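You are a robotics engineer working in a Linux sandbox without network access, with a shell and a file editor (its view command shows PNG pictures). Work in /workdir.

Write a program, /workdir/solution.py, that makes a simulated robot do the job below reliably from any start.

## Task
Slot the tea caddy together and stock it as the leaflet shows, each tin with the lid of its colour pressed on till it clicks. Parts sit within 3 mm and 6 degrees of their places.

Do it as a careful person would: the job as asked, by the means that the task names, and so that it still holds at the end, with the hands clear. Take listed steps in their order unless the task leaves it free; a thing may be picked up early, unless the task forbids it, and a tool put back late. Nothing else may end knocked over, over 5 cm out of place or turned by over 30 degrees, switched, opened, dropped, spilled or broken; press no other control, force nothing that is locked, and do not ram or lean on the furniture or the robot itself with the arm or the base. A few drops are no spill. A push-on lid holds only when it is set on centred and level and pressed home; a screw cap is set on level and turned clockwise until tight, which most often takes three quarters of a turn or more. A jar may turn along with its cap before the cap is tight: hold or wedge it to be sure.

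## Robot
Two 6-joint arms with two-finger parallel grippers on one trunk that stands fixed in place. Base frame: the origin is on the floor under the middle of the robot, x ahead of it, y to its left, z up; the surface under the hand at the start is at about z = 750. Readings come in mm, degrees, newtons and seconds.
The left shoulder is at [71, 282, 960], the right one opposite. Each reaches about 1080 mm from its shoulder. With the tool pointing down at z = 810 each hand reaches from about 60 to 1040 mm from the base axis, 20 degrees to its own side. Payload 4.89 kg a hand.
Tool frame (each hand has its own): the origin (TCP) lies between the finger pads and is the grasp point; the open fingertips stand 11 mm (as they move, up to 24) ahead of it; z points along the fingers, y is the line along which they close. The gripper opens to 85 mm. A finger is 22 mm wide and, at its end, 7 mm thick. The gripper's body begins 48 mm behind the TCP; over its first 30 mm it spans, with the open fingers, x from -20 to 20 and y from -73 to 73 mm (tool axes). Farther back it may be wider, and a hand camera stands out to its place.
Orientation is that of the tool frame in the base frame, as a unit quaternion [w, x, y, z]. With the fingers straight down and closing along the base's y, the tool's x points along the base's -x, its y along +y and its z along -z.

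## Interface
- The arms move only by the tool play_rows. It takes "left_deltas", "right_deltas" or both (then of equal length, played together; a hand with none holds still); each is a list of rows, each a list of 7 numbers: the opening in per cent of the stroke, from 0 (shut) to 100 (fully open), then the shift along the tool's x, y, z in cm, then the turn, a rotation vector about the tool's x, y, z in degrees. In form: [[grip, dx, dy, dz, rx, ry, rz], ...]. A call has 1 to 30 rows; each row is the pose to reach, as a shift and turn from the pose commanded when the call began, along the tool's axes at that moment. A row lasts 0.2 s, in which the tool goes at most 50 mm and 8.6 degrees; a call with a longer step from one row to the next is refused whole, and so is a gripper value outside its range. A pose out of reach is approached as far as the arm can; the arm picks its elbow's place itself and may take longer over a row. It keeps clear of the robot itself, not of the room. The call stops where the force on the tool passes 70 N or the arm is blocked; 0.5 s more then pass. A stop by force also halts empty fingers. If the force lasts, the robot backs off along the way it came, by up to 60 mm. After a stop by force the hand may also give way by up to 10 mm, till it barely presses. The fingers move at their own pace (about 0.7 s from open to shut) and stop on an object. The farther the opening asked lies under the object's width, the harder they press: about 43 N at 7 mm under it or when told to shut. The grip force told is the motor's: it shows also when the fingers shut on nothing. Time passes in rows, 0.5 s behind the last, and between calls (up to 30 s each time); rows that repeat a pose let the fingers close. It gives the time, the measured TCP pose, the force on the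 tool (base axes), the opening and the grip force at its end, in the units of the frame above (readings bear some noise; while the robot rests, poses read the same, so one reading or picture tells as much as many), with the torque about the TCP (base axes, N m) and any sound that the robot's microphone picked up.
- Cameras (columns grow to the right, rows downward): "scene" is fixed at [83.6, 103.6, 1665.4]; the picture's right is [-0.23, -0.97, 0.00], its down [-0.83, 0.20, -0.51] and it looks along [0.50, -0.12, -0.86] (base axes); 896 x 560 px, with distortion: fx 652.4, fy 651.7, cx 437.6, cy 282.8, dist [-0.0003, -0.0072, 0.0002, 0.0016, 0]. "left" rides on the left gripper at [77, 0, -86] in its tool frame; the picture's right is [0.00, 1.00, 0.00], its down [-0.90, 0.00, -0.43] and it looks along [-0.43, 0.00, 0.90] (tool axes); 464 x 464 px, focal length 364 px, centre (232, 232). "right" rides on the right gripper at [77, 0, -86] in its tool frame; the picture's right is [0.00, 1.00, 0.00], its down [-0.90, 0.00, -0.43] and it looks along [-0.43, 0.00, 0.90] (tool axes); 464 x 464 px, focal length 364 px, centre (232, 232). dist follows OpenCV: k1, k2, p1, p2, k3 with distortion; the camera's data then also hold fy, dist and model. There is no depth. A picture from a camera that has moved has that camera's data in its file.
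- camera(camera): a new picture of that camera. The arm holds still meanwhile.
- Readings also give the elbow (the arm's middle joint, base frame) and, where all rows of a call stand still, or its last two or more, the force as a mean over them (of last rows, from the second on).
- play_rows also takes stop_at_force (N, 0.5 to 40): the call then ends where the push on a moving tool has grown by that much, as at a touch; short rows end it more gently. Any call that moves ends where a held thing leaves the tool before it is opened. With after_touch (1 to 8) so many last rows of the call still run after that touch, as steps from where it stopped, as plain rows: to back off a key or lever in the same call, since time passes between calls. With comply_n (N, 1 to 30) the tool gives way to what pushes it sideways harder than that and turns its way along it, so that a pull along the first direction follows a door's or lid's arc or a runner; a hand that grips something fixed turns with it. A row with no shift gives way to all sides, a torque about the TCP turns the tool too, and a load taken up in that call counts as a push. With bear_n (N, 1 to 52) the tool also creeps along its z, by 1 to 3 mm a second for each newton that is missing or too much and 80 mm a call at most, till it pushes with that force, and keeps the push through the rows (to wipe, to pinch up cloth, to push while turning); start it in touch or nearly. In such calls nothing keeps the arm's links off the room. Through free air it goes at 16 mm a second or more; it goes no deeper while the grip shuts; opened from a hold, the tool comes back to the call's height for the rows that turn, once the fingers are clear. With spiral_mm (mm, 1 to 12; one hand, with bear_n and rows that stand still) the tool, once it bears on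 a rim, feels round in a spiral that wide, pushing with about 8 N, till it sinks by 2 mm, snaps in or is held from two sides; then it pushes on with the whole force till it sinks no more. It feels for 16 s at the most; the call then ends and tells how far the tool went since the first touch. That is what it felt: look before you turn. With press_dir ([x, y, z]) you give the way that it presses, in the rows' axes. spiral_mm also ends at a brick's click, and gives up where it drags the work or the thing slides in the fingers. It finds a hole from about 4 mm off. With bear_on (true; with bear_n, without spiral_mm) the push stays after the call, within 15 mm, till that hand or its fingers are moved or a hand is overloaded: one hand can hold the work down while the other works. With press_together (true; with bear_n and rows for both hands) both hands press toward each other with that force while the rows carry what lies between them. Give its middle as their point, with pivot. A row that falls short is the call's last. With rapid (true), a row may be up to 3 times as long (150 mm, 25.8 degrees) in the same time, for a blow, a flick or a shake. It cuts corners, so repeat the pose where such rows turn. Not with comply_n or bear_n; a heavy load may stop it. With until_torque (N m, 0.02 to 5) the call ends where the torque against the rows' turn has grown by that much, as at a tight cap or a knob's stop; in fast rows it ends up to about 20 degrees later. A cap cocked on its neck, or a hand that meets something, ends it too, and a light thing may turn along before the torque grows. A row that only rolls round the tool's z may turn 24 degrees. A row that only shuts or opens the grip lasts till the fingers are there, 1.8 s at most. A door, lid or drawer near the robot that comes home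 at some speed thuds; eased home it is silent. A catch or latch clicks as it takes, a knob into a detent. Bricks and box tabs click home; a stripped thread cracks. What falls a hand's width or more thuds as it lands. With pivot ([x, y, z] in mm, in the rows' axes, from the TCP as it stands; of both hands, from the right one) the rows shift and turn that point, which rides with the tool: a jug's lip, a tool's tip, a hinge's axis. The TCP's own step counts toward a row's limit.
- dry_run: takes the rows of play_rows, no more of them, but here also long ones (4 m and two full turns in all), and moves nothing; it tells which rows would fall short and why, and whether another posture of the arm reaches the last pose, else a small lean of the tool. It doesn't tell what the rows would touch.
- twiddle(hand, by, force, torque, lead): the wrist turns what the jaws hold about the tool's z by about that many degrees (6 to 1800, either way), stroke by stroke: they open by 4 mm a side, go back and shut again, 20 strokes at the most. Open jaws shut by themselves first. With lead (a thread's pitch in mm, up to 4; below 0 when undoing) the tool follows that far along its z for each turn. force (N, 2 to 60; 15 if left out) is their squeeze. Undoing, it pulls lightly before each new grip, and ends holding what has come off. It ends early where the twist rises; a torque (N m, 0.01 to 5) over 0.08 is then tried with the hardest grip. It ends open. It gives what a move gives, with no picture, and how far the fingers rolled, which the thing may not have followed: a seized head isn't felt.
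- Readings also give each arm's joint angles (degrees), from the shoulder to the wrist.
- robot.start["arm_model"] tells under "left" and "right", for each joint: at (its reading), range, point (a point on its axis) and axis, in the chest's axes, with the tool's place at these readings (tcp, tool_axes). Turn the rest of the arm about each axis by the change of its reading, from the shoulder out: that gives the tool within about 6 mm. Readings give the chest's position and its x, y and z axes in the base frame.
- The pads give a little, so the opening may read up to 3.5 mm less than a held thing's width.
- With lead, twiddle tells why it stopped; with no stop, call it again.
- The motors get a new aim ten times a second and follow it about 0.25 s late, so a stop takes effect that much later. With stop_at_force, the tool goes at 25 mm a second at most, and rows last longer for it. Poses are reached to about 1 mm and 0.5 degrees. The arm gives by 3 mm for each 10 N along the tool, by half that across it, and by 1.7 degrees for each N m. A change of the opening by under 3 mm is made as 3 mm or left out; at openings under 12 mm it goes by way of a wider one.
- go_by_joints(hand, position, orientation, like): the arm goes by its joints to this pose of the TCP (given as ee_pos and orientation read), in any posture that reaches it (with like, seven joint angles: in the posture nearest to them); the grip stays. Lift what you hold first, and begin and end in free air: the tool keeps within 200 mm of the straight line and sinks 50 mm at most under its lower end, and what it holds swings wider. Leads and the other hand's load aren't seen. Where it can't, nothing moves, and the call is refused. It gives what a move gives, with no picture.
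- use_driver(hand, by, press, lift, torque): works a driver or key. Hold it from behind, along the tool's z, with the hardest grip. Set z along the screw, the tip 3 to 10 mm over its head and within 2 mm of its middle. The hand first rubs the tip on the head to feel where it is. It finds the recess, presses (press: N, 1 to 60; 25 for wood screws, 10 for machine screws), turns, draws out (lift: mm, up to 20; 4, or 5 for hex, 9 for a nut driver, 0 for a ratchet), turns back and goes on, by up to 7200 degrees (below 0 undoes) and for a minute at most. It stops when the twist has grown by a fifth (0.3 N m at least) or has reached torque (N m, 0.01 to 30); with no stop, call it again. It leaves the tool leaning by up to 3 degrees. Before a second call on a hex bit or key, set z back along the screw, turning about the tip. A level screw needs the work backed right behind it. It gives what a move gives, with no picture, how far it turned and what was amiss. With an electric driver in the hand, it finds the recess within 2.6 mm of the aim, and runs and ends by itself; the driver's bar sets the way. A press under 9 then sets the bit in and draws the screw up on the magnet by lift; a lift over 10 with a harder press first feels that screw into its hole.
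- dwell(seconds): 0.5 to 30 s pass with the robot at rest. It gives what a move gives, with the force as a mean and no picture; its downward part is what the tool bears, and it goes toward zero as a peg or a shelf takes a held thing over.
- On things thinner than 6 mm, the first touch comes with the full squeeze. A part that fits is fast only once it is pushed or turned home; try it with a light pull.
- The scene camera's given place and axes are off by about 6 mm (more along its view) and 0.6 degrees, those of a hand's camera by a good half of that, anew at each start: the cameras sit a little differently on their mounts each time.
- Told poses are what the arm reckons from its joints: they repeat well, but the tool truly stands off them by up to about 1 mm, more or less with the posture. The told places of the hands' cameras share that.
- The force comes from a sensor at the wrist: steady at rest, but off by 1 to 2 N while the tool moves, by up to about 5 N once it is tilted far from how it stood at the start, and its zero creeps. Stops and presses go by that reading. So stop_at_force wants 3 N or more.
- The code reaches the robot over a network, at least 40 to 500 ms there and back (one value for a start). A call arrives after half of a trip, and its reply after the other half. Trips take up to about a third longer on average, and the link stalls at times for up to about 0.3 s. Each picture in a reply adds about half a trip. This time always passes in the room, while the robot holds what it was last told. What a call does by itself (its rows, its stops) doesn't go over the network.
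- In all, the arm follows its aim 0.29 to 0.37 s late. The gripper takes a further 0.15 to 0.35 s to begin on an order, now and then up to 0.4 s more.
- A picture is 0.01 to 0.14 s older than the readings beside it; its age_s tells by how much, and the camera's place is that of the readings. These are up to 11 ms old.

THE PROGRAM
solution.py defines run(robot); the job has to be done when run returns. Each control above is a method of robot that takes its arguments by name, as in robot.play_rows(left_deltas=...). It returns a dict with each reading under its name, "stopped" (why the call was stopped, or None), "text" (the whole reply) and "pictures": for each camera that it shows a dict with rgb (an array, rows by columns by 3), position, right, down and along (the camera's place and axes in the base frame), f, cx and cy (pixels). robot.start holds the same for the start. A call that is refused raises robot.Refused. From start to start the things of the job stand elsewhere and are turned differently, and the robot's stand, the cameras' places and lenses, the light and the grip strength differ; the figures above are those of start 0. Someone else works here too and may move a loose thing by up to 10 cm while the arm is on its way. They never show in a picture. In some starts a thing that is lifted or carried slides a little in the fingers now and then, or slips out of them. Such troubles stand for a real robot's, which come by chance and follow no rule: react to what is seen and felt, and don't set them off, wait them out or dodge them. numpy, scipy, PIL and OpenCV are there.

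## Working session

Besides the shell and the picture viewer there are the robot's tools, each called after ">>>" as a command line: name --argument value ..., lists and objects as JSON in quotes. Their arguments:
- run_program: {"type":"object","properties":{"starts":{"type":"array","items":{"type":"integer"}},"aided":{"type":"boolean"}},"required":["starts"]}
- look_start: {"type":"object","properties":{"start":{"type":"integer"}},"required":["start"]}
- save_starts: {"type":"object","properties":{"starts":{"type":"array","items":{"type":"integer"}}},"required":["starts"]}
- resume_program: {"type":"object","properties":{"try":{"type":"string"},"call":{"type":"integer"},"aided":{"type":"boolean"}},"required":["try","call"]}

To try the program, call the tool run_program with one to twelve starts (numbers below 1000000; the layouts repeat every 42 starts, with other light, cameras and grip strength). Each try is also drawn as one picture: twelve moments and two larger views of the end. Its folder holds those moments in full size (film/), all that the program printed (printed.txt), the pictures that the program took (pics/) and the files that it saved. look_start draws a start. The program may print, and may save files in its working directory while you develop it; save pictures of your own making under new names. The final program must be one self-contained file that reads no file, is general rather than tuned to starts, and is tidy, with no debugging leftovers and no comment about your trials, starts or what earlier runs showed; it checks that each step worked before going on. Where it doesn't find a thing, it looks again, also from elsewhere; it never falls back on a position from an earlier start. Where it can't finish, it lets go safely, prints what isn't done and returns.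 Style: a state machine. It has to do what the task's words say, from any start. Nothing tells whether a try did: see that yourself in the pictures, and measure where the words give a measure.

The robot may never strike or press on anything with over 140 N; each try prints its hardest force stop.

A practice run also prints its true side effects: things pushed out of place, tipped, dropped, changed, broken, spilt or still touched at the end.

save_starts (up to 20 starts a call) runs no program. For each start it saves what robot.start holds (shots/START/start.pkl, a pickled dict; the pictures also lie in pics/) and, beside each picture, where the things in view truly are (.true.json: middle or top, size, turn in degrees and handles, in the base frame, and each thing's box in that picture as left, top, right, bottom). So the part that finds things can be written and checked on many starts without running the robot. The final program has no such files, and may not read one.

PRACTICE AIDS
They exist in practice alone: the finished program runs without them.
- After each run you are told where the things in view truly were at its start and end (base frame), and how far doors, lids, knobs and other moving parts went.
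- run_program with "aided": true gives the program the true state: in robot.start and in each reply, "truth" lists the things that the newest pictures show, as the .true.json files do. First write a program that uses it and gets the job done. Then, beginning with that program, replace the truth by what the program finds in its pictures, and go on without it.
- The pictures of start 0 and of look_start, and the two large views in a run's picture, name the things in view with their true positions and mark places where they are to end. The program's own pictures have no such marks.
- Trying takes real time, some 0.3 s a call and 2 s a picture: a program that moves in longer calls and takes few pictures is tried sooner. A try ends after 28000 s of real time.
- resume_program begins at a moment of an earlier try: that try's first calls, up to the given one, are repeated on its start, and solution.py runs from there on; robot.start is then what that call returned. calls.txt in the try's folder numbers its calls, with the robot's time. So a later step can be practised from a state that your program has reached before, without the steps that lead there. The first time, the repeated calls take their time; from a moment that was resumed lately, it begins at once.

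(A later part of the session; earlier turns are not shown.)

>>> run_program --starts '[261,262,263,264,265,266,267,268,269,270,271,272]'

```text
start 261: the program ran to its end; ended at 1671 s after 746 calls; force stops 0; side effects: caddy lid0 on the floor; picture: runs/048_start261/film.png
truly, at the start (base frame, mm): caddy base middle [474.0, 21.0, 760.0], turned -45.0 degrees; short wall middle [643.0, 191.0, 785.0], turned 45.0 degrees; short wall middle [668.0, 167.0, 785.0], turned 45.0 degrees; short wall middle [692.0, 143.0, 785.0], turned 45.0 degrees; short wall middle [716.0, 119.0, 785.0], turned 45.0 degrees; long wall middle [619.0, 215.0, 780.0], turned 45.0 degrees; long wall middle [595.0, 239.0, 780.0], turned 45.0 degrees; tall wall middle [571.0, 263.0, 810.0], turned 45.0 degrees; green tea tin middle [725.0, -138.0, 793.0], turned -45.0 degrees; red tea tin middle [821.0, -285.0, 787.0], turned -62.0 degrees; yellow tea tin middle [952.0, -56.0, 787.0], turned -112.0 degrees; white pot middle [786.0, -202.0, 800.0], turned 57.0 degrees; white name clip middle [499.0, -168.0, 755.0], turned 56.0 degrees; brown pot middle [899.0, 82.0, 794.0], turned 26.0 degrees; brown name clip middle [436.0, -132.0, 760.0], turned -65.0 degrees; blue pot middle [761.0, -44.0, 800.0], turned -16.0 degrees
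truly, at the end (base frame, mm): caddy base middle [465.0, 10.0, 760.0], turned -43.0 degrees; short wall middle [540.0, -60.0, 787.0], turned 47.0 degrees; short wall middle [490.0, -13.0, 787.0], turned 47.0 degrees; short wall middle [440.0, 33.0, 787.0], turned 47.0 degrees; short wall middle [390.0, 79.0, 787.0], turned 47.0 degrees; long wall middle [420.0, -40.0, 792.0], turned -43.0 degrees; long wall middle [466.0, 10.0, 792.0], turned -43.0 degrees; tall wall middle [511.0, 59.0, 822.0], turned -43.0 degrees; green tea tin middle [439.0, 81.0, 807.0], turned -72.0 degrees; red tea tin middle [490.0, 34.0, 807.0], turned 60.0 degrees; yellow tea tin middle [539.0, -12.0, 807.0], turned -19.0 degrees; white pot middle [786.0, -202.0, 800.0], turned 57.0 degrees; white name clip middle [369.0, 5.0, 807.0], turned -43.0 degrees; brown pot middle [899.0, 82.0, 794.0], turned 26.0 degrees; brown name clip middle [419.0, -40.0, 807.0], turned -43.0 degrees; blue pot middle [761.0, -44.0, 800.0], turned -16.0 degrees
Not done: green lid, red lid, yellow lid, white pot, brown pot, blue pot (the green lid is not to be found).
746 calls survey@165 shove@174 put_back@207 survey@235 replan@301 survey@557 survey@565 survey@582 survey@610 survey@627 survey@655 survey@672 survey@700 survey@717

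start 262: the program ran to its end; ended at 1305 s after 567 calls; force stops 0; side effects: none; picture: runs/048_start262/film.png
truly, at the start (base frame, mm): caddy base middle [464.0, 105.0, 760.0], turned -45.0 degrees; short wall middle [636.0, 257.0, 785.0], turned 43.0 degrees; short wall middle [659.0, 232.0, 785.0], turned 43.0 degrees; short wall middle [682.0, 208.0, 785.0], turned 43.0 degrees; short wall middle [706.0, 183.0, 785.0], turned 43.0 degrees; long wall middle [612.0, 282.0, 780.0], turned 43.0 degrees; long wall middle [589.0, 307.0, 780.0], turned 43.0 degrees; tall wall middle [566.0, 331.0, 810.0], turned 43.0 degrees; green tea tin middle [725.0, -67.0, 793.0], turned -45.0 degrees; red tea tin middle [925.0, 73.0, 787.0], turned 83.0 degrees; yellow tea tin middle [686.0, -292.0, 791.0], turned -46.0 degrees; white pot middle [806.0, -95.0, 800.0], turned 34.0 degrees; white name clip middle [970.0, 20.0, 760.0], turned 12.0 degrees; brown pot middle [810.0, 35.0, 798.0], turned -72.0 degrees; brown name clip middle [768.0, 142.0, 760.0], turned 172.0 degrees; blue pot middle [833.0, -190.0, 794.0], turned -126.0 degrees
truly, at the end (base frame, mm): caddy base middle [464.0, 106.0, 760.0], turned -45.0 degrees; short wall middle [537.0, 34.0, 787.0], turned 45.0 degrees; short wall middle [489.0, 82.0, 787.0], turned 45.0 degrees; short wall middle [441.0, 130.0, 787.0], turned 45.0 degrees; short wall middle [393.0, 178.0, 787.0], turned 45.0 degrees; long wall middle [417.0, 58.0, 792.0], turned -45.0 degrees; long wall middle [465.0, 106.0, 792.0], turned -45.0 degrees; tall wall middle [513.0, 154.0, 822.0], turned -45.0 degrees; green tea tin middle [442.0, 177.0, 807.0], turned -29.0 degrees; red tea tin middle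 [489.0, 130.0, 807.0], turned 80.0 degrees; yellow tea tin middle [537.0, 81.0, 807.0], turned 118.0 degrees; white pot middle [392.0, 130.0, 814.0], turned -11.0 degrees; white name clip middle [369.0, 106.0, 807.0], turned 135.0 degrees; brown pot middle [441.0, 81.0, 814.0], turned -117.0 degrees; brown name clip middle [417.0, 58.0, 807.0], turned 135.0 degrees; blue pot middle [489.0, 33.0, 814.0], turned -31.0 degrees
The caddy is put together and stocked.
567 calls recover@100 recover@127 recover@135 survey@138 replan@157 survey@492 recover@510

start 263: the program ran to its end; ended at 445 s after 148 calls; force stops 0; side effects: none; picture: runs/048_start263/film.png
truly, at the start (base frame, mm): caddy base middle [452.0, 172.0, 760.0], turned -39.0 degrees; short wall middle [643.0, 332.0, 785.0], turned 45.0 degrees; short wall middle [668.0, 308.0, 785.0], turned 45.0 degrees; short wall middle [692.0, 284.0, 785.0], turned 45.0 degrees; short wall middle [716.0, 260.0, 785.0], turned 45.0 degrees; long wall middle [619.0, 356.0, 780.0], turned 45.0 degrees; long wall middle [595.0, 380.0, 780.0], turned 45.0 degrees; tall wall middle [571.0, 404.0, 810.0], turned 45.0 degrees; green tea tin middle [725.0, 4.0, 793.0], turned -45.0 degrees; red tea tin middle [705.0, -234.0, 790.0], turned -102.0 degrees; yellow tea tin middle [665.0, 64.0, 793.0], turned -45.0 degrees; white pot middle [899.0, -42.0, 794.0], turned -105.0 degrees; white name clip middle [583.0, 235.0, 760.0], turned -61.0 degrees; brown pot middle [932.0, 129.0, 794.0], turned -88.0 degrees; brown name clip middle [648.0, -127.0, 766.0], turned 162.0 degrees; blue pot middle [692.0, 136.0, 800.0], turned -55.0 degrees
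truly, at the end (base frame, mm): caddy base middle [451.0, 171.0, 760.0], turned -38.0 degrees; short wall middle [642.0, 334.0, 785.0], turned 45.0 degrees; short wall middle [658.0, 322.0, 789.0], turned 45.0 degrees; short wall middle [424.0, 192.0, 787.0], turned 52.0 degrees; short wall middle [371.0, 234.0, 787.0], turned 52.0 degrees; long wall middle [619.0, 356.0, 780.0], turned 45.0 degrees; long wall middle [595.0, 380.0, 780.0], turned 45.0 degrees; tall wall middle [571.0, 404.0, 810.0], turned 45.0 degrees; green tea tin middle [725.0, 4.0, 793.0], turned -45.0 degrees; red tea tin middle [705.0, -234.0, 790.0], turned -102.0 degrees; yellow tea tin middle [665.0, 64.0, 793.0], turned -45.0 degrees; white pot middle [899.0, -42.0, 794.0], turned -105.0 degrees; white name clip middle [583.0, 235.0, 760.0], turned -61.0 degrees; brown pot middle [932.0, 129.0, 794.0], turned -88.0 degrees; brown name clip middle [648.0, -127.0, 766.0], turned 162.0 degrees; blue pot middle [692.0, 136.0, 800.0], turned -55.0 degrees
Not done: short wall, short wall, long wall, long wall, tall wall, white name clip, brown name clip, blue name clip, green tin, red tin, yellow tin, green lid, red lid, yellow lid, white pot, brown pot, blue pot (the short wall is not to be found).
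148 calls survey@112 shove@125 shove@129 shove@133 shove@137 shove@141 shove@145

start 264: the program ran to its end; ended at 1261 s after 577 calls; force stops 0; side effects: caddy lid0 on the floor; picture: runs/048_start264/film.png
truly, at the start (base frame, mm): caddy base middle [477.0, -41.0, 760.0], turned -38.0 degrees; short wall middle [641.0, 123.0, 785.0], turned 41.0 degrees; short wall middle [663.0, 97.0, 785.0], turned 41.0 degrees; short wall middle [686.0, 71.0, 785.0], turned 41.0 degrees; short wall middle [708.0, 45.0, 785.0], turned 41.0 degrees; long wall middle [619.0, 149.0, 780.0], turned 41.0 degrees; long wall middle [597.0, 174.0, 780.0], turned 41.0 degrees; tall wall middle [575.0, 200.0, 810.0], turned 41.0 degrees; green tea tin middle [725.0, -209.0, 793.0], turned -45.0 degrees; red tea tin middle [917.0, -194.0, 790.0], turned -54.0 degrees; yellow tea tin middle [899.0, -63.0, 787.0], turned 104.0 degrees; white pot middle [842.0, -133.0, 798.0], turned 146.0 degrees; white name clip middle [849.0, -243.0, 766.0], turned 21.0 degrees; brown pot middle [654.0, -141.0, 800.0], turned 38.0 degrees; brown name clip middle [530.0, -283.0, 755.0], turned 98.0 degrees; blue pot middle [848.0, -326.0, 794.0], turned 149.0 degrees
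truly, at the end (base frame, mm): caddy base middle [476.0, -42.0, 760.0], turned -38.0 degrees; short wall middle [557.0, -104.0, 787.0], turned 52.0 degrees; short wall middle [503.0, -62.0, 787.0], turned 52.0 degrees; short wall middle [449.0, -21.0, 787.0], turned 52.0 degrees; short wall middle [395.0, 21.0, 787.0], turned 52.0 degrees; long wall middle [434.0, -95.0, 792.0], turned -38.0 degrees; long wall middle [475.0, -41.0, 792.0], turned -38.0 degrees; tall wall middle [517.0, 13.0, 823.0], turned -38.0 degrees; green tea tin middle [442.0, 27.0, 807.0], turned 8.0 degrees; red tea tin middle [497.0, -14.0, 807.0], turned 28.0 degrees; yellow tea tin middle [550.0, -55.0, 807.0], turned -130.0 degrees; white pot middle [842.0, -133.0, 798.0], turned 145.0 degrees; white name clip middle [381.0, -54.0, 808.0], turned -38.0 degrees; brown pot middle [654.0, -141.0, 800.0], turned 38.0 degrees; brown name clip middle [433.0, -95.0, 808.0], turned -37.0 degrees; blue pot middle [848.0, -326.0, 794.0], turned 149.0 degrees
Not done: green lid, red lid, yellow lid, white pot, brown pot, blue pot (the green lid is not to be found).
577 calls survey@392 survey@400 survey@418 survey@445 survey@464 survey@490 survey@507 survey@531 survey@550

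start 265: the program ran to its end; ended at 329 s after 156 calls; force stops 0; side effects: none; picture: runs/048_start265/film.png
truly, at the start (base frame, mm): caddy base middle [475.0, 55.0, 760.0], turned -49.0 degrees; short wall middle [652.0, 201.0, 785.0], turned 44.0 degrees; short wall middle [676.0, 177.0, 785.0], turned 44.0 degrees; short wall middle [700.0, 153.0, 785.0], turned 44.0 degrees; short wall middle [724.0, 128.0, 785.0], turned 44.0 degrees; long wall middle [628.0, 225.0, 780.0], turned 44.0 degrees; long wall middle [604.0, 250.0, 780.0], turned 44.0 degrees; tall wall middle [581.0, 274.0, 810.0], turned 44.0 degrees; green tea tin middle [725.0, -138.0, 793.0], turned -45.0 degrees; red tea tin middle [750.0, -219.0, 793.0], turned -45.0 degrees; yellow tea tin middle [735.0, 16.0, 793.0], turned -21.0 degrees; white pot middle [834.0, -164.0, 800.0], turned -128.0 degrees; white name clip middle [603.0, -281.0, 755.0], turned -66.0 degrees; brown pot middle [901.0, -49.0, 794.0], turned 13.0 degrees; brown name clip middle [790.0, -93.0, 766.0], turned -171.0 degrees; blue pot middle [826.0, 79.0, 794.0], turned -166.0 degrees
truly, at the end (base frame, mm): caddy base middle [475.0, 55.0, 760.0], turned -49.0 degrees; short wall middle [454.0, 81.0, 787.0], turned 41.0 degrees; short wall middle [410.0, 133.0, 787.0], turned 41.0 degrees; short wall middle [700.0, 153.0, 785.0], turned 44.0 degrees; short wall middle [678.0, 123.0, 799.0], turned 44.0 degrees; long wall middle [628.0, 225.0, 780.0], turned 44.0 degrees; long wall middle [604.0, 250.0, 780.0], turned 44.0 degrees; tall wall middle [581.0, 274.0, 810.0], turned 44.0 degrees; green tea tin middle [725.0, -138.0, 793.0], turned -45.0 degrees; red tea tin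 middle [750.0, -219.0, 793.0], turned -45.0 degrees; yellow tea tin middle [735.0, 16.0, 793.0], turned -21.0 degrees; white pot middle [834.0, -164.0, 800.0], turned -128.0 degrees; white name clip middle [603.0, -281.0, 755.0], turned -66.0 degrees; brown pot middle [901.0, -49.0, 794.0], turned 13.0 degrees; brown name clip middle [790.0, -93.0, 766.0], turned -171.0 degrees; blue pot middle [826.0, 79.0, 794.0], turned -166.0 degrees
Not done: short wall, short wall, long wall, long wall, tall wall, white name clip, brown name clip, blue name clip, green tin, red tin, yellow tin, green lid, red lid, yellow lid, white pot, brown pot, blue pot (the short wall is not to be found).
156 calls survey@64

start 266: the program ran to its end; ended at 1198 s after 594 calls; force stops 0; side effects: none; picture: runs/048_start266/film.png
truly, at the start (base frame, mm): caddy base middle [438.0, 94.0, 760.0], turned -47.0 degrees; short wall middle [643.0, 262.0, 785.0], turned 45.0 degrees; short wall middle [668.0, 238.0, 785.0], turned 45.0 degrees; short wall middle [692.0, 214.0, 785.0], turned 45.0 degrees; short wall middle [716.0, 189.0, 785.0], turned 45.0 degrees; long wall middle [619.0, 286.0, 780.0], turned 45.0 degrees; long wall middle [595.0, 310.0, 780.0], turned 45.0 degrees; tall wall middle [571.0, 334.0, 810.0], turned 45.0 degrees; green tea tin middle [725.0, -67.0, 793.0], turned -45.0 degrees; red tea tin middle [953.0, -56.0, 787.0], turned -118.0 degrees; yellow tea tin middle [809.0, 109.0, 787.0], turned -144.0 degrees; white pot middle [830.0, -55.0, 800.0], turned -145.0 degrees; white name clip middle [564.0, -176.0, 755.0], turned 96.0 degrees; brown pot middle [762.0, 32.0, 800.0], turned 56.0 degrees; brown name clip middle [655.0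, -88.0, 766.0], turned 36.0 degrees; blue pot middle [915.0, 69.0, 794.0], turned -44.0 degrees
truly, at the end (base frame, mm): caddy base middle [437.0, 94.0, 760.0], turned -47.0 degrees; short wall middle [507.0, 19.0, 787.0], turned 43.0 degrees; short wall middle [461.0, 69.0, 787.0], turned 43.0 degrees; short wall middle [414.0, 119.0, 787.0], turned 43.0 degrees; short wall middle [368.0, 168.0, 787.0], turned 43.0 degrees; long wall middle [388.0, 48.0, 792.0], turned 133.0 degrees; long wall middle [437.0, 94.0, 792.0], turned 133.0 degrees; tall wall middle [487.0, 140.0, 822.0], turned 133.0 degrees; green tea tin middle [417.0, 166.0, 807.0], turned -171.0 degrees; red tea tin middle [463.0, 117.0, 807.0], turned -30.0 degrees; yellow tea tin middle [510.0, 67.0, 807.0], turned -146.0 degrees; white pot middle [367.0, 120.0, 814.0], turned -107.0 degrees; white name clip middle [341.0, 98.0, 807.0], turned 133.0 degrees; brown pot middle [412.0, 71.0, 814.0], turned 24.0 degrees; brown name clip middle [387.0, 48.0, 807.0], turned -47.0 degrees; blue pot middle [460.0, 21.0, 814.0], turned 29.0 degrees
The caddy is put together and stocked.
594 calls replan@208 survey@335 survey@433 survey@535

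start 267: the program ran to its end; ended at 992 s after 470 calls; force stops 0; side effects: none; picture: runs/048_start267/film.png
truly, at the start (base frame, mm): caddy base middle [442.0, -40.0, 760.0], turned -51.0 degrees; short wall middle [643.0, 120.0, 785.0], turned 45.0 degrees; short wall middle [668.0, 96.0, 785.0], turned 45.0 degrees; short wall middle [692.0, 72.0, 785.0], turned 45.0 degrees; short wall middle [716.0, 48.0, 785.0], turned 45.0 degrees; long wall middle [619.0, 144.0, 780.0], turned 45.0 degrees; long wall middle [595.0, 168.0, 780.0], turned 45.0 degrees; tall wall middle [571.0, 192.0, 810.0], turned 45.0 degrees; green tea tin middle [725.0, -209.0, 793.0], turned -45.0 degrees; red tea tin middle [796.0, -293.0, 793.0], turned 73.0 degrees; yellow tea tin middle [663.0, -166.0, 793.0], turned -78.0 degrees; white pot middle [914.0, -26.0, 794.0], turned 45.0 degrees; white name clip middle [895.0, -274.0, 760.0], turned -103.0 degrees; brown pot middle [646.0, -276.0, 800.0], turned 9.0 degrees; brown name clip middle [835.0, -193.0, 766.0], turned -66.0 degrees; blue pot middle [742.0, -32.0, 798.0], turned 152.0 degrees
truly, at the end (base frame, mm): caddy base middle [441.0, -41.0, 760.0], turned -50.0 degrees; short wall middle [507.0, -119.0, 787.0], turned 40.0 degrees; short wall middle [464.0, -67.0, 787.0], turned 40.0 degrees; short wall middle [420.0, -14.0, 787.0], turned 40.0 degrees; short wall middle [377.0, 38.0, 787.0], turned 40.0 degrees; long wall middle [390.0, -84.0, 792.0], turned 130.0 degrees; long wall middle [442.0, -41.0, 792.0], turned 130.0 degrees; tall wall middle [494.0, 2.0, 822.0], turned 130.0 degrees; green tea tin middle [425.0, 34.0, 807.0], turned -5.0 degrees; red tea tin middle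 [469.0, -19.0, 807.0], turned -173.0 degrees; yellow tea tin middle [512.0, -71.0, 807.0], turned -129.0 degrees; white pot middle [372.0, -10.0, 814.0], turned 70.0 degrees; white name clip middle [346.0, -31.0, 807.0], turned 130.0 degrees; brown pot middle [416.0, -63.0, 814.0], turned 78.0 degrees; brown name clip middle [390.0, -84.0, 807.0], turned -51.0 degrees; blue pot middle [459.0, -115.0, 814.0], turned 177.0 degrees
The caddy is put together and stocked.
470 calls

start 268: the program ran to its end; ended at 1633 s after 678 calls; force stops 0; side effects: none; picture: runs/048_start268/film.png
truly, at the start (base frame, mm): caddy base middle [504.0, 23.0, 760.0], turned -50.0 degrees; short wall middle [714.0, 191.0, 785.0], turned 45.0 degrees; short wall middle [738.0, 167.0, 785.0], turned 45.0 degrees; short wall middle [762.0, 143.0, 785.0], turned 45.0 degrees; short wall middle [786.0, 119.0, 785.0], turned 45.0 degrees; long wall middle [690.0, 215.0, 780.0], turned 45.0 degrees; long wall middle [666.0, 239.0, 780.0], turned 45.0 degrees; tall wall middle [642.0, 263.0, 810.0], turned 45.0 degrees; green tea tin middle [795.0, -138.0, 793.0], turned -45.0 degrees; red tea tin middle [856.0, -198.0, 793.0], turned -45.0 degrees; yellow tea tin middle [904.0, -134.0, 793.0], turned -141.0 degrees; white pot middle [970.0, 73.0, 794.0], turned -41.0 degrees; white name clip middle [573.0, -185.0, 760.0], turned -175.0 degrees; brown pot middle [976.0, -200.0, 794.0], turned -161.0 degrees; brown name clip middle [681.0, -291.0, 755.0], turned 164.0 degrees; blue pot middle [894.0, -38.0, 797.0], turned -34.0 degrees
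truly, at the end (base frame, mm): caddy base middle [503.0, 22.0, 760.0], turned -51.0 degrees; short wall middle [525.0, -4.0, 787.0], turned 39.0 degrees; short wall middle [568.0, -56.0, 787.0], turned 39.0 degrees; short wall middle [482.0, 49.0, 787.0], turned 39.0 degrees; short wall middle [439.0, 101.0, 787.0], turned 39.0 degrees; long wall middle [451.0, -21.0, 792.0], turned 129.0 degrees; long wall middle [503.0, 23.0, 792.0], turned 129.0 degrees; tall wall middle [556.0, 66.0, 822.0], turned 130.0 degrees; green tea tin middle [487.0, 97.0, 807.0], turned -6.0 degrees; red tea tin middle [529.0, 43.0, 807.0], turned 40.0 degrees; yellow tea tin middle [573.0, -7.0, 807.0], turned -27.0 degrees; white pot middle [434.0, 53.0, 814.0], turned -17.0 degrees; white name clip middle [406.0, 34.0, 807.0], turned 129.0 degrees; brown pot middle [477.0, 0.0, 814.0], turned -62.0 degrees; brown name clip middle [450.0, -20.0, 807.0], turned 129.0 degrees; blue pot middle [520.0, -52.0, 814.0], turned -49.0 degrees
The caddy is put together and stocked.
678 calls survey@112 survey@254 recover@363 survey@367 press@489 press@497 press@543 survey@627

start 269: the program ran to its end; ended at 835 s after 258 calls; force stops 0; side effects: none; picture: runs/048_start269/film.png
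truly, at the start (base frame, mm): caddy base middle [515.0, -6.0, 760.0], turned -45.0 degrees; short wall middle [679.0, 156.0, 785.0], turned 45.0 degrees; short wall middle [703.0, 132.0, 785.0], turned 45.0 degrees; short wall middle [727.0, 107.0, 785.0], turned 45.0 degrees; short wall middle [751.0, 83.0, 785.0], turned 45.0 degrees; long wall middle [655.0, 180.0, 780.0], turned 45.0 degrees; long wall middle [631.0, 204.0, 780.0], turned 45.0 degrees; tall wall middle [607.0, 228.0, 810.0], turned 45.0 degrees; green tea tin middle [760.0, -173.0, 793.0], turned -45.0 degrees; red tea tin middle [822.0, 36.0, 787.0], turned -17.0 degrees; yellow tea tin middle [903.0, -8.0, 787.0], turned 67.0 degrees; white pot middle [963.0, -119.0, 794.0], turned 42.0 degrees; white name clip middle [560.0, -206.0, 766.0], turned -135.0 degrees; brown pot middle [872.0, -277.0, 797.0], turned 43.0 degrees; brown name clip middle [852.0, -111.0, 766.0], turned 97.0 degrees; blue pot middle [940.0, -243.0, 794.0], turned 86.0 degrees
truly, at the end (base frame, mm): caddy base middle [516.0, -6.0, 760.0], turned -46.0 degrees; short wall middle [587.0, -79.0, 787.0], turned 44.0 degrees; short wall middle [539.0, -30.0, 787.0], turned 44.0 degrees; short wall middle [492.0, 18.0, 787.0], turned 44.0 degrees; short wall middle [445.0, 67.0, 787.0], turned 44.0 degrees; long wall middle [467.0, -54.0, 792.0], turned 134.0 degrees; long wall middle [516.0, -6.0, 792.0], turned 134.0 degrees; tall wall middle [717.0, 88.0, 774.0], turned 68.0 degrees; green tea tin middle [760.0, -173.0, 793.0], turned -45.0 degrees; red tea tin middle [822.0, 36.0, 787.0], turned -17.0 degrees; yellow tea tin middle [903.0, -8.0, 787.0], turned 67.0 degrees; white pot middle [963.0, -119.0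, 794.0], turned 42.0 degrees; white name clip middle [560.0, -206.0, 766.0], turned -135.0 degrees; brown pot middle [872.0, -277.0, 797.0], turned 43.0 degrees; brown name clip middle [852.0, -111.0, 766.0], turned 97.0 degrees; blue pot middle [940.0, -243.0, 794.0], turned 86.0 degrees
Not done: tall wall, white name clip, brown name clip, blue name clip, green tin, red tin, yellow tin, green lid, red lid, yellow lid, white pot, brown pot, blue pot (the tall wall cannot be got at).
258 calls survey@66 survey@213 recover@222 recover@225 recover@228 recover@231 recover@234 recover@237 recover@240 recover@243 recover@246 recover@249 recover@252

start 270: the program ran to its end; ended at 1074 s after 512 calls; force stops 0; side effects: none; picture: runs/048_start270/film.png
truly, at the start (base frame, mm): caddy base middle [474.0, 21.0, 760.0], turned -45.0 degrees; short wall middle [643.0, 191.0, 785.0], turned 45.0 degrees; short wall middle [668.0, 167.0, 785.0], turned 45.0 degrees; short wall middle [692.0, 143.0, 785.0], turned 45.0 degrees; short wall middle [716.0, 119.0, 785.0], turned 45.0 degrees; long wall middle [619.0, 215.0, 780.0], turned 45.0 degrees; long wall middle [595.0, 239.0, 780.0], turned 45.0 degrees; tall wall middle [571.0, 263.0, 810.0], turned 45.0 degrees; green tea tin middle [725.0, -138.0, 793.0], turned -45.0 degrees; red tea tin middle [797.0, -230.0, 793.0], turned 71.0 degrees; yellow tea tin middle [674.0, -69.0, 793.0], turned 40.0 degrees; white pot middle [941.0, -120.0, 794.0], turned -70.0 degrees; white name clip middle [583.0, -213.0, 766.0], turned 70.0 degrees; brown pot middle [740.0, -37.0, 800.0], turned -139.0 degrees; brown name clip middle [555.0, -101.0, 760.0], turned -135.0 degrees; blue pot middle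 [696.0, -216.0, 800.0], turned -156.0 degrees
truly, at the end (base frame, mm): caddy base middle [474.0, 21.0, 760.0], turned -45.0 degrees; short wall middle [547.0, -50.0, 787.0], turned 45.0 degrees; short wall middle [499.0, -2.0, 787.0], turned 45.0 degrees; short wall middle [450.0, 45.0, 787.0], turned 45.0 degrees; short wall middle [402.0, 93.0, 787.0], turned 45.0 degrees; long wall middle [427.0, -27.0, 792.0], turned 135.0 degrees; long wall middle [475.0, 22.0, 792.0], turned -45.0 degrees; tall wall middle [522.0, 70.0, 822.0], turned -45.0 degrees; green tea tin middle [450.0, 93.0, 807.0], turned -42.0 degrees; red tea tin middle [499.0, 46.0, 807.0], turned 176.0 degrees; yellow tea tin middle [547.0, 0.0, 807.0], turned 11.0 degrees; white pot middle [401.0, 46.0, 814.0], turned -25.0 degrees; white name clip middle [380.0, 20.0, 807.0], turned 135.0 degrees; brown pot middle [451.0, -4.0, 814.0], turned 141.0 degrees; brown name clip middle [427.0, -27.0, 807.0], turned 135.0 degrees; blue pot middle [499.0, -51.0, 814.0], turned -81.0 degrees
The caddy is put together and stocked.
512 calls survey@164 survey@451

start 271: the program ran to its end; ended at 1620 s after 724 calls; force stops 0; side effects: none; picture: runs/048_start271/film.png
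truly, at the start (base frame, mm): caddy base middle [501.0, -3.0, 760.0], turned -44.0 degrees; short wall middle [679.0, 156.0, 785.0], turned 45.0 degrees; short wall middle [703.0, 132.0, 785.0], turned 45.0 degrees; short wall middle [727.0, 107.0, 785.0], turned 45.0 degrees; short wall middle [751.0, 83.0, 785.0], turned 45.0 degrees; long wall middle [655.0, 180.0, 780.0], turned 45.0 degrees; long wall middle [631.0, 204.0, 780.0], turned 45.0 degrees; tall wall middle [607.0, 228.0, 810.0], turned 45.0 degrees; green tea tin middle [760.0, -173.0, 793.0], turned -45.0 degrees; red tea tin middle [820.0, -233.0, 793.0], turned -45.0 degrees; yellow tea tin middle [728.0, -92.0, 793.0], turned 19.0 degrees; white pot middle [940.0, -194.0, 798.0], turned -15.0 degrees; white name clip middle [676.0, -359.0, 755.0], turned 149.0 degrees; brown pot middle [892.0, -270.0, 794.0], turned 80.0 degrees; brown name clip middle [1021.0, -85.0, 760.0], turned 123.0 degrees; blue pot middle [880.0, 7.0, 794.0], turned -2.0 degrees
truly, at the end (base frame, mm): caddy base middle [501.0, -4.0, 760.0], turned -44.0 degrees; short wall middle [574.0, -75.0, 787.0], turned 46.0 degrees; short wall middle [525.0, -28.0, 787.0], turned 46.0 degrees; short wall middle [476.0, 19.0, 787.0], turned 46.0 degrees; short wall middle [428.0, 66.0, 787.0], turned 46.0 degrees; long wall middle [501.0, -4.0, 792.0], turned -44.0 degrees; long wall middle [454.0, -54.0, 792.0], turned 136.0 degrees; tall wall middle [549.0, 44.0, 822.0], turned 136.0 degrees; green tea tin middle [476.0, 67.0, 807.0], turned 1.0 degrees; red tea tin middle [526.0, 20.0, 807.0], turned 40.0 degrees; yellow tea tin middle [574.0, -27.0, 807.0], turned -10.0 degrees; white pot middle [427.0, 18.0, 814.0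], turned 45.0 degrees; white name clip middle [405.0, -6.0, 807.0], turned -44.0 degrees; brown pot middle [478.0, -30.0, 814.0], turned -162.0 degrees; brown name clip middle [454.0, -53.0, 807.0], turned 136.0 degrees; blue pot middle [526.0, -76.0, 814.0], turned 68.0 degrees
The caddy is put together and stocked.
724 calls replan@86 recover@90 replan@92 put_back@92 recover@101 put_back@103 survey@127 survey@204 survey@241 survey@287 survey@348 recover@419 survey@423 recover@455

start 272: the program ran to its end; ended at 1013 s after 456 calls; force stops 0; side effects: none; picture: runs/048_start272/film.png
truly, at the start (base frame, mm): caddy base middle [346.0, 359.0, 760.0], turned -3.0 degrees; short wall middle [370.0, 590.0, 785.0], turned 90.0 degrees; short wall middle [404.0, 590.0, 785.0], turned 90.0 degrees; short wall middle [438.0, 590.0, 785.0], turned 90.0 degrees; short wall middle [472.0, 590.0, 785.0], turned 90.0 degrees; long wall middle [336.0, 590.0, 780.0], turned 90.0 degrees; long wall middle [302.0, 590.0, 780.0], turned 90.0 degrees; tall wall middle [268.0, 590.0, 810.0], turned 90.0 degrees; green tea tin middle [660.0, 415.0, 793.0], turned 0.0 degrees; red tea tin middle [786.0, 353.0, 793.0], turned -65.0 degrees; yellow tea tin middle [582.0, 322.0, 793.0], turned -135.0 degrees; white pot middle [629.0, 635.0, 794.0], turned -174.0 degrees; white name clip middle [827.0, 230.0, 760.0], turned 155.0 degrees; brown pot middle [666.0, 556.0, 797.0], turned 94.0 degrees; brown name clip middle [489.0, 229.0, 760.0], turned 43.0 degrees; blue pot middle [583.0, 524.0, 800.0], turned -123.0 degrees
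truly, at the end (base frame, mm): caddy base middle [339.0, 360.0, 760.0], turned -3.0 degrees; short wall middle [441.0, 354.0, 787.0], turned 87.0 degrees; short wall middle [373.0, 358.0, 787.0], turned 87.0 degrees; short wall middle [305.0, 362.0, 787.0], turned -93.0 degrees; short wall middle [237.0, 366.0, 787.0], turned 87.0 degrees; long wall middle [335.0, 292.0, 792.0], turned 177.0 degrees; long wall middle [339.0, 360.0, 792.0], turned 177.0 degrees; tall wall middle [343.0, 428.0, 822.0], turned 177.0 degrees; green tea tin middle [274.0, 396.0, 807.0], turned 15.0 degrees; red tea tin middle [340.0, 393.0, 807.0], turned -38.0 degrees; yellow tea tin middle [409.0, 390.0, 807.0], turned -139.0 degrees; white pot middle [270.0, 329.0, 814.0], turned 167.0 degrees; white name clip middle [268.0, 296.0, 807.0], turned -3.0 degrees; brown pot middle [337.0, 326.0, 814.0], turned 121.0 degrees; brown name clip middle [335.0, 291.0, 807.0], turned -3.0 degrees; blue pot middle [406.0, 322.0, 814.0], turned -126.0 degrees
The caddy is put together and stocked.
456 calls survey@337 replan@391
```

```bash
cd /workdir; ls; ls runs | tail -15; wc -l src/*.py; cat build.sh
```

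```text
build.sh
dev
pics
runs
shots
solution.py
src
start0
045_start260
046_start253
047_start240
048_start261
048_start262
048_start263
048_start264
048_start265
048_start266
048_start267
048_start268
048_start269
048_start270
048_start271
048_start272
    90 src/a_head.py
   117 src/b_solid.py
   289 src/c_arm.py
   286 src/d_view.py
   100 src/e_parts.py
    88 src/f_find.py
   244 src/g_stock.py
   342 src/h_cell.py
   276 src/i_plan.py
   571 src/z_job.py
  2403 total
#!/bin/sh
# usage: build.sh [hookfile]
cd /workdir; cat src/[a-z]_*.py $1 > solution.py; python -m py_compile solution.py && rm -rf __pycache__
```

```bash
cd /workdir; for s in 261 263 264 265 269; do echo "== $s"; grep -n -E "DROP|recover|shove|not done|cannot|ran out|setback" runs/048_start$s/log.txt | cut -c1-200 | head -40; cat runs/048_start$s/printed.txt | tail -5; done
```

```text
== 261
48:DROP in lift short wall [1.7, 2.1, -18.1, -3.0, 3.9, 0.0]
78:DROP in lift long wall [2.3, 2.6, -17.9, 4.1, -3.4, 0.0]
87:shove long wall call 174 pic 52 t 348 
301:DROP in lift green lid [-2.7, 1.8, -23.9, -5.7, 0.1, 0.0]
Not done: green lid, red lid, yellow lid, white pot, brown pot, blue pot (the green lid is not to be found).
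746 calls survey@165 shove@174 put_back@207 survey@235 replan@301 survey@557 survey@565 survey@582 survey@610 survey@627 survey@655 survey@672 survey@700 survey@717
== 263
51:DROP in lift short wall [1.3, -2.4, -22.0, -4.7, -1.5, 0.0]
61:shove short wall call 125 pic 43 t 330 
66:shove short wall call 129 pic 45 t 349 
71:shove short wall call 133 pic 47 t 369 
76:shove short wall call 137 pic 49 t 388 
81:shove short wall call 141 pic 51 t 410 
86:shove short wall call 145 pic 53 t 431 
Not done: short wall, short wall, long wall, long wall, tall wall, white name clip, brown name clip, blue name clip, green tin, red tin, yellow tin, green lid, red lid, yellow lid, white pot, brown pot, blue pot (the short wall is not to be found).
148 calls survey@112 shove@125 shove@129 shove@133 shove@137 shove@141 shove@145
== 264
221:DROP in lift green lid [-0.3, -1.4, -15.6, 0.6, -4.3, 0.0]
Not done: green lid, red lid, yellow lid, white pot, brown pot, blue pot (the green lid is not to be found).
577 calls survey@392 survey@400 survey@418 survey@445 survey@464 survey@490 survey@507 survey@531 survey@550
== 265
24:DROP in carry short wall 3 12
Not done: short wall, short wall, long wall, long wall, tall wall, white name clip, brown name clip, blue name clip, green tin, red tin, yellow tin, green lid, red lid, yellow lid, white pot, brown pot, blue pot (the short wall is not to be found).
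156 calls survey@64
== 269
24:DROP in carry short wall 2 8
108:DROP in carry tall wall 3 12
113:recover tall wall call 222 pic 64 t 465 the tall wall cannot be got at
116:recover tall wall call 225 pic 65 t 498 the tall wall cannot be got at
119:recover tall wall call 228 pic 66 t 531 the tall wall cannot be got at
122:recover tall wall call 231 pic 67 t 564 the tall wall cannot be got at
125:recover tall wall call 234 pic 68 t 597 the tall wall cannot be got at
128:recover tall wall call 237 pic 69 t 630 the tall wall cannot be got at
131:recover tall wall call 240 pic 70 t 663 the tall wall cannot be got at
134:recover tall wall call 243 pic 71 t 696 the tall wall cannot be got at
137:recover tall wall call 246 pic 72 t 729 the tall wall cannot be got at
140:recover tall wall call 249 pic 73 t 762 the tall wall cannot be got at
143:recover tall wall call 252 pic 74 t 795 the tall wall cannot be got at
Not done: tall wall, white name clip, brown name clip, blue name clip, green tin, red tin, yellow tin, green lid, red lid, yellow lid, white pot, brown pot, blue pot (the tall wall cannot be got at).
258 calls survey@66 survey@213 recover@222 recover@225 recover@228 recover@231 recover@234 recover@237 recover@240 recover@243 recover@246 recover@249 recover@252
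```

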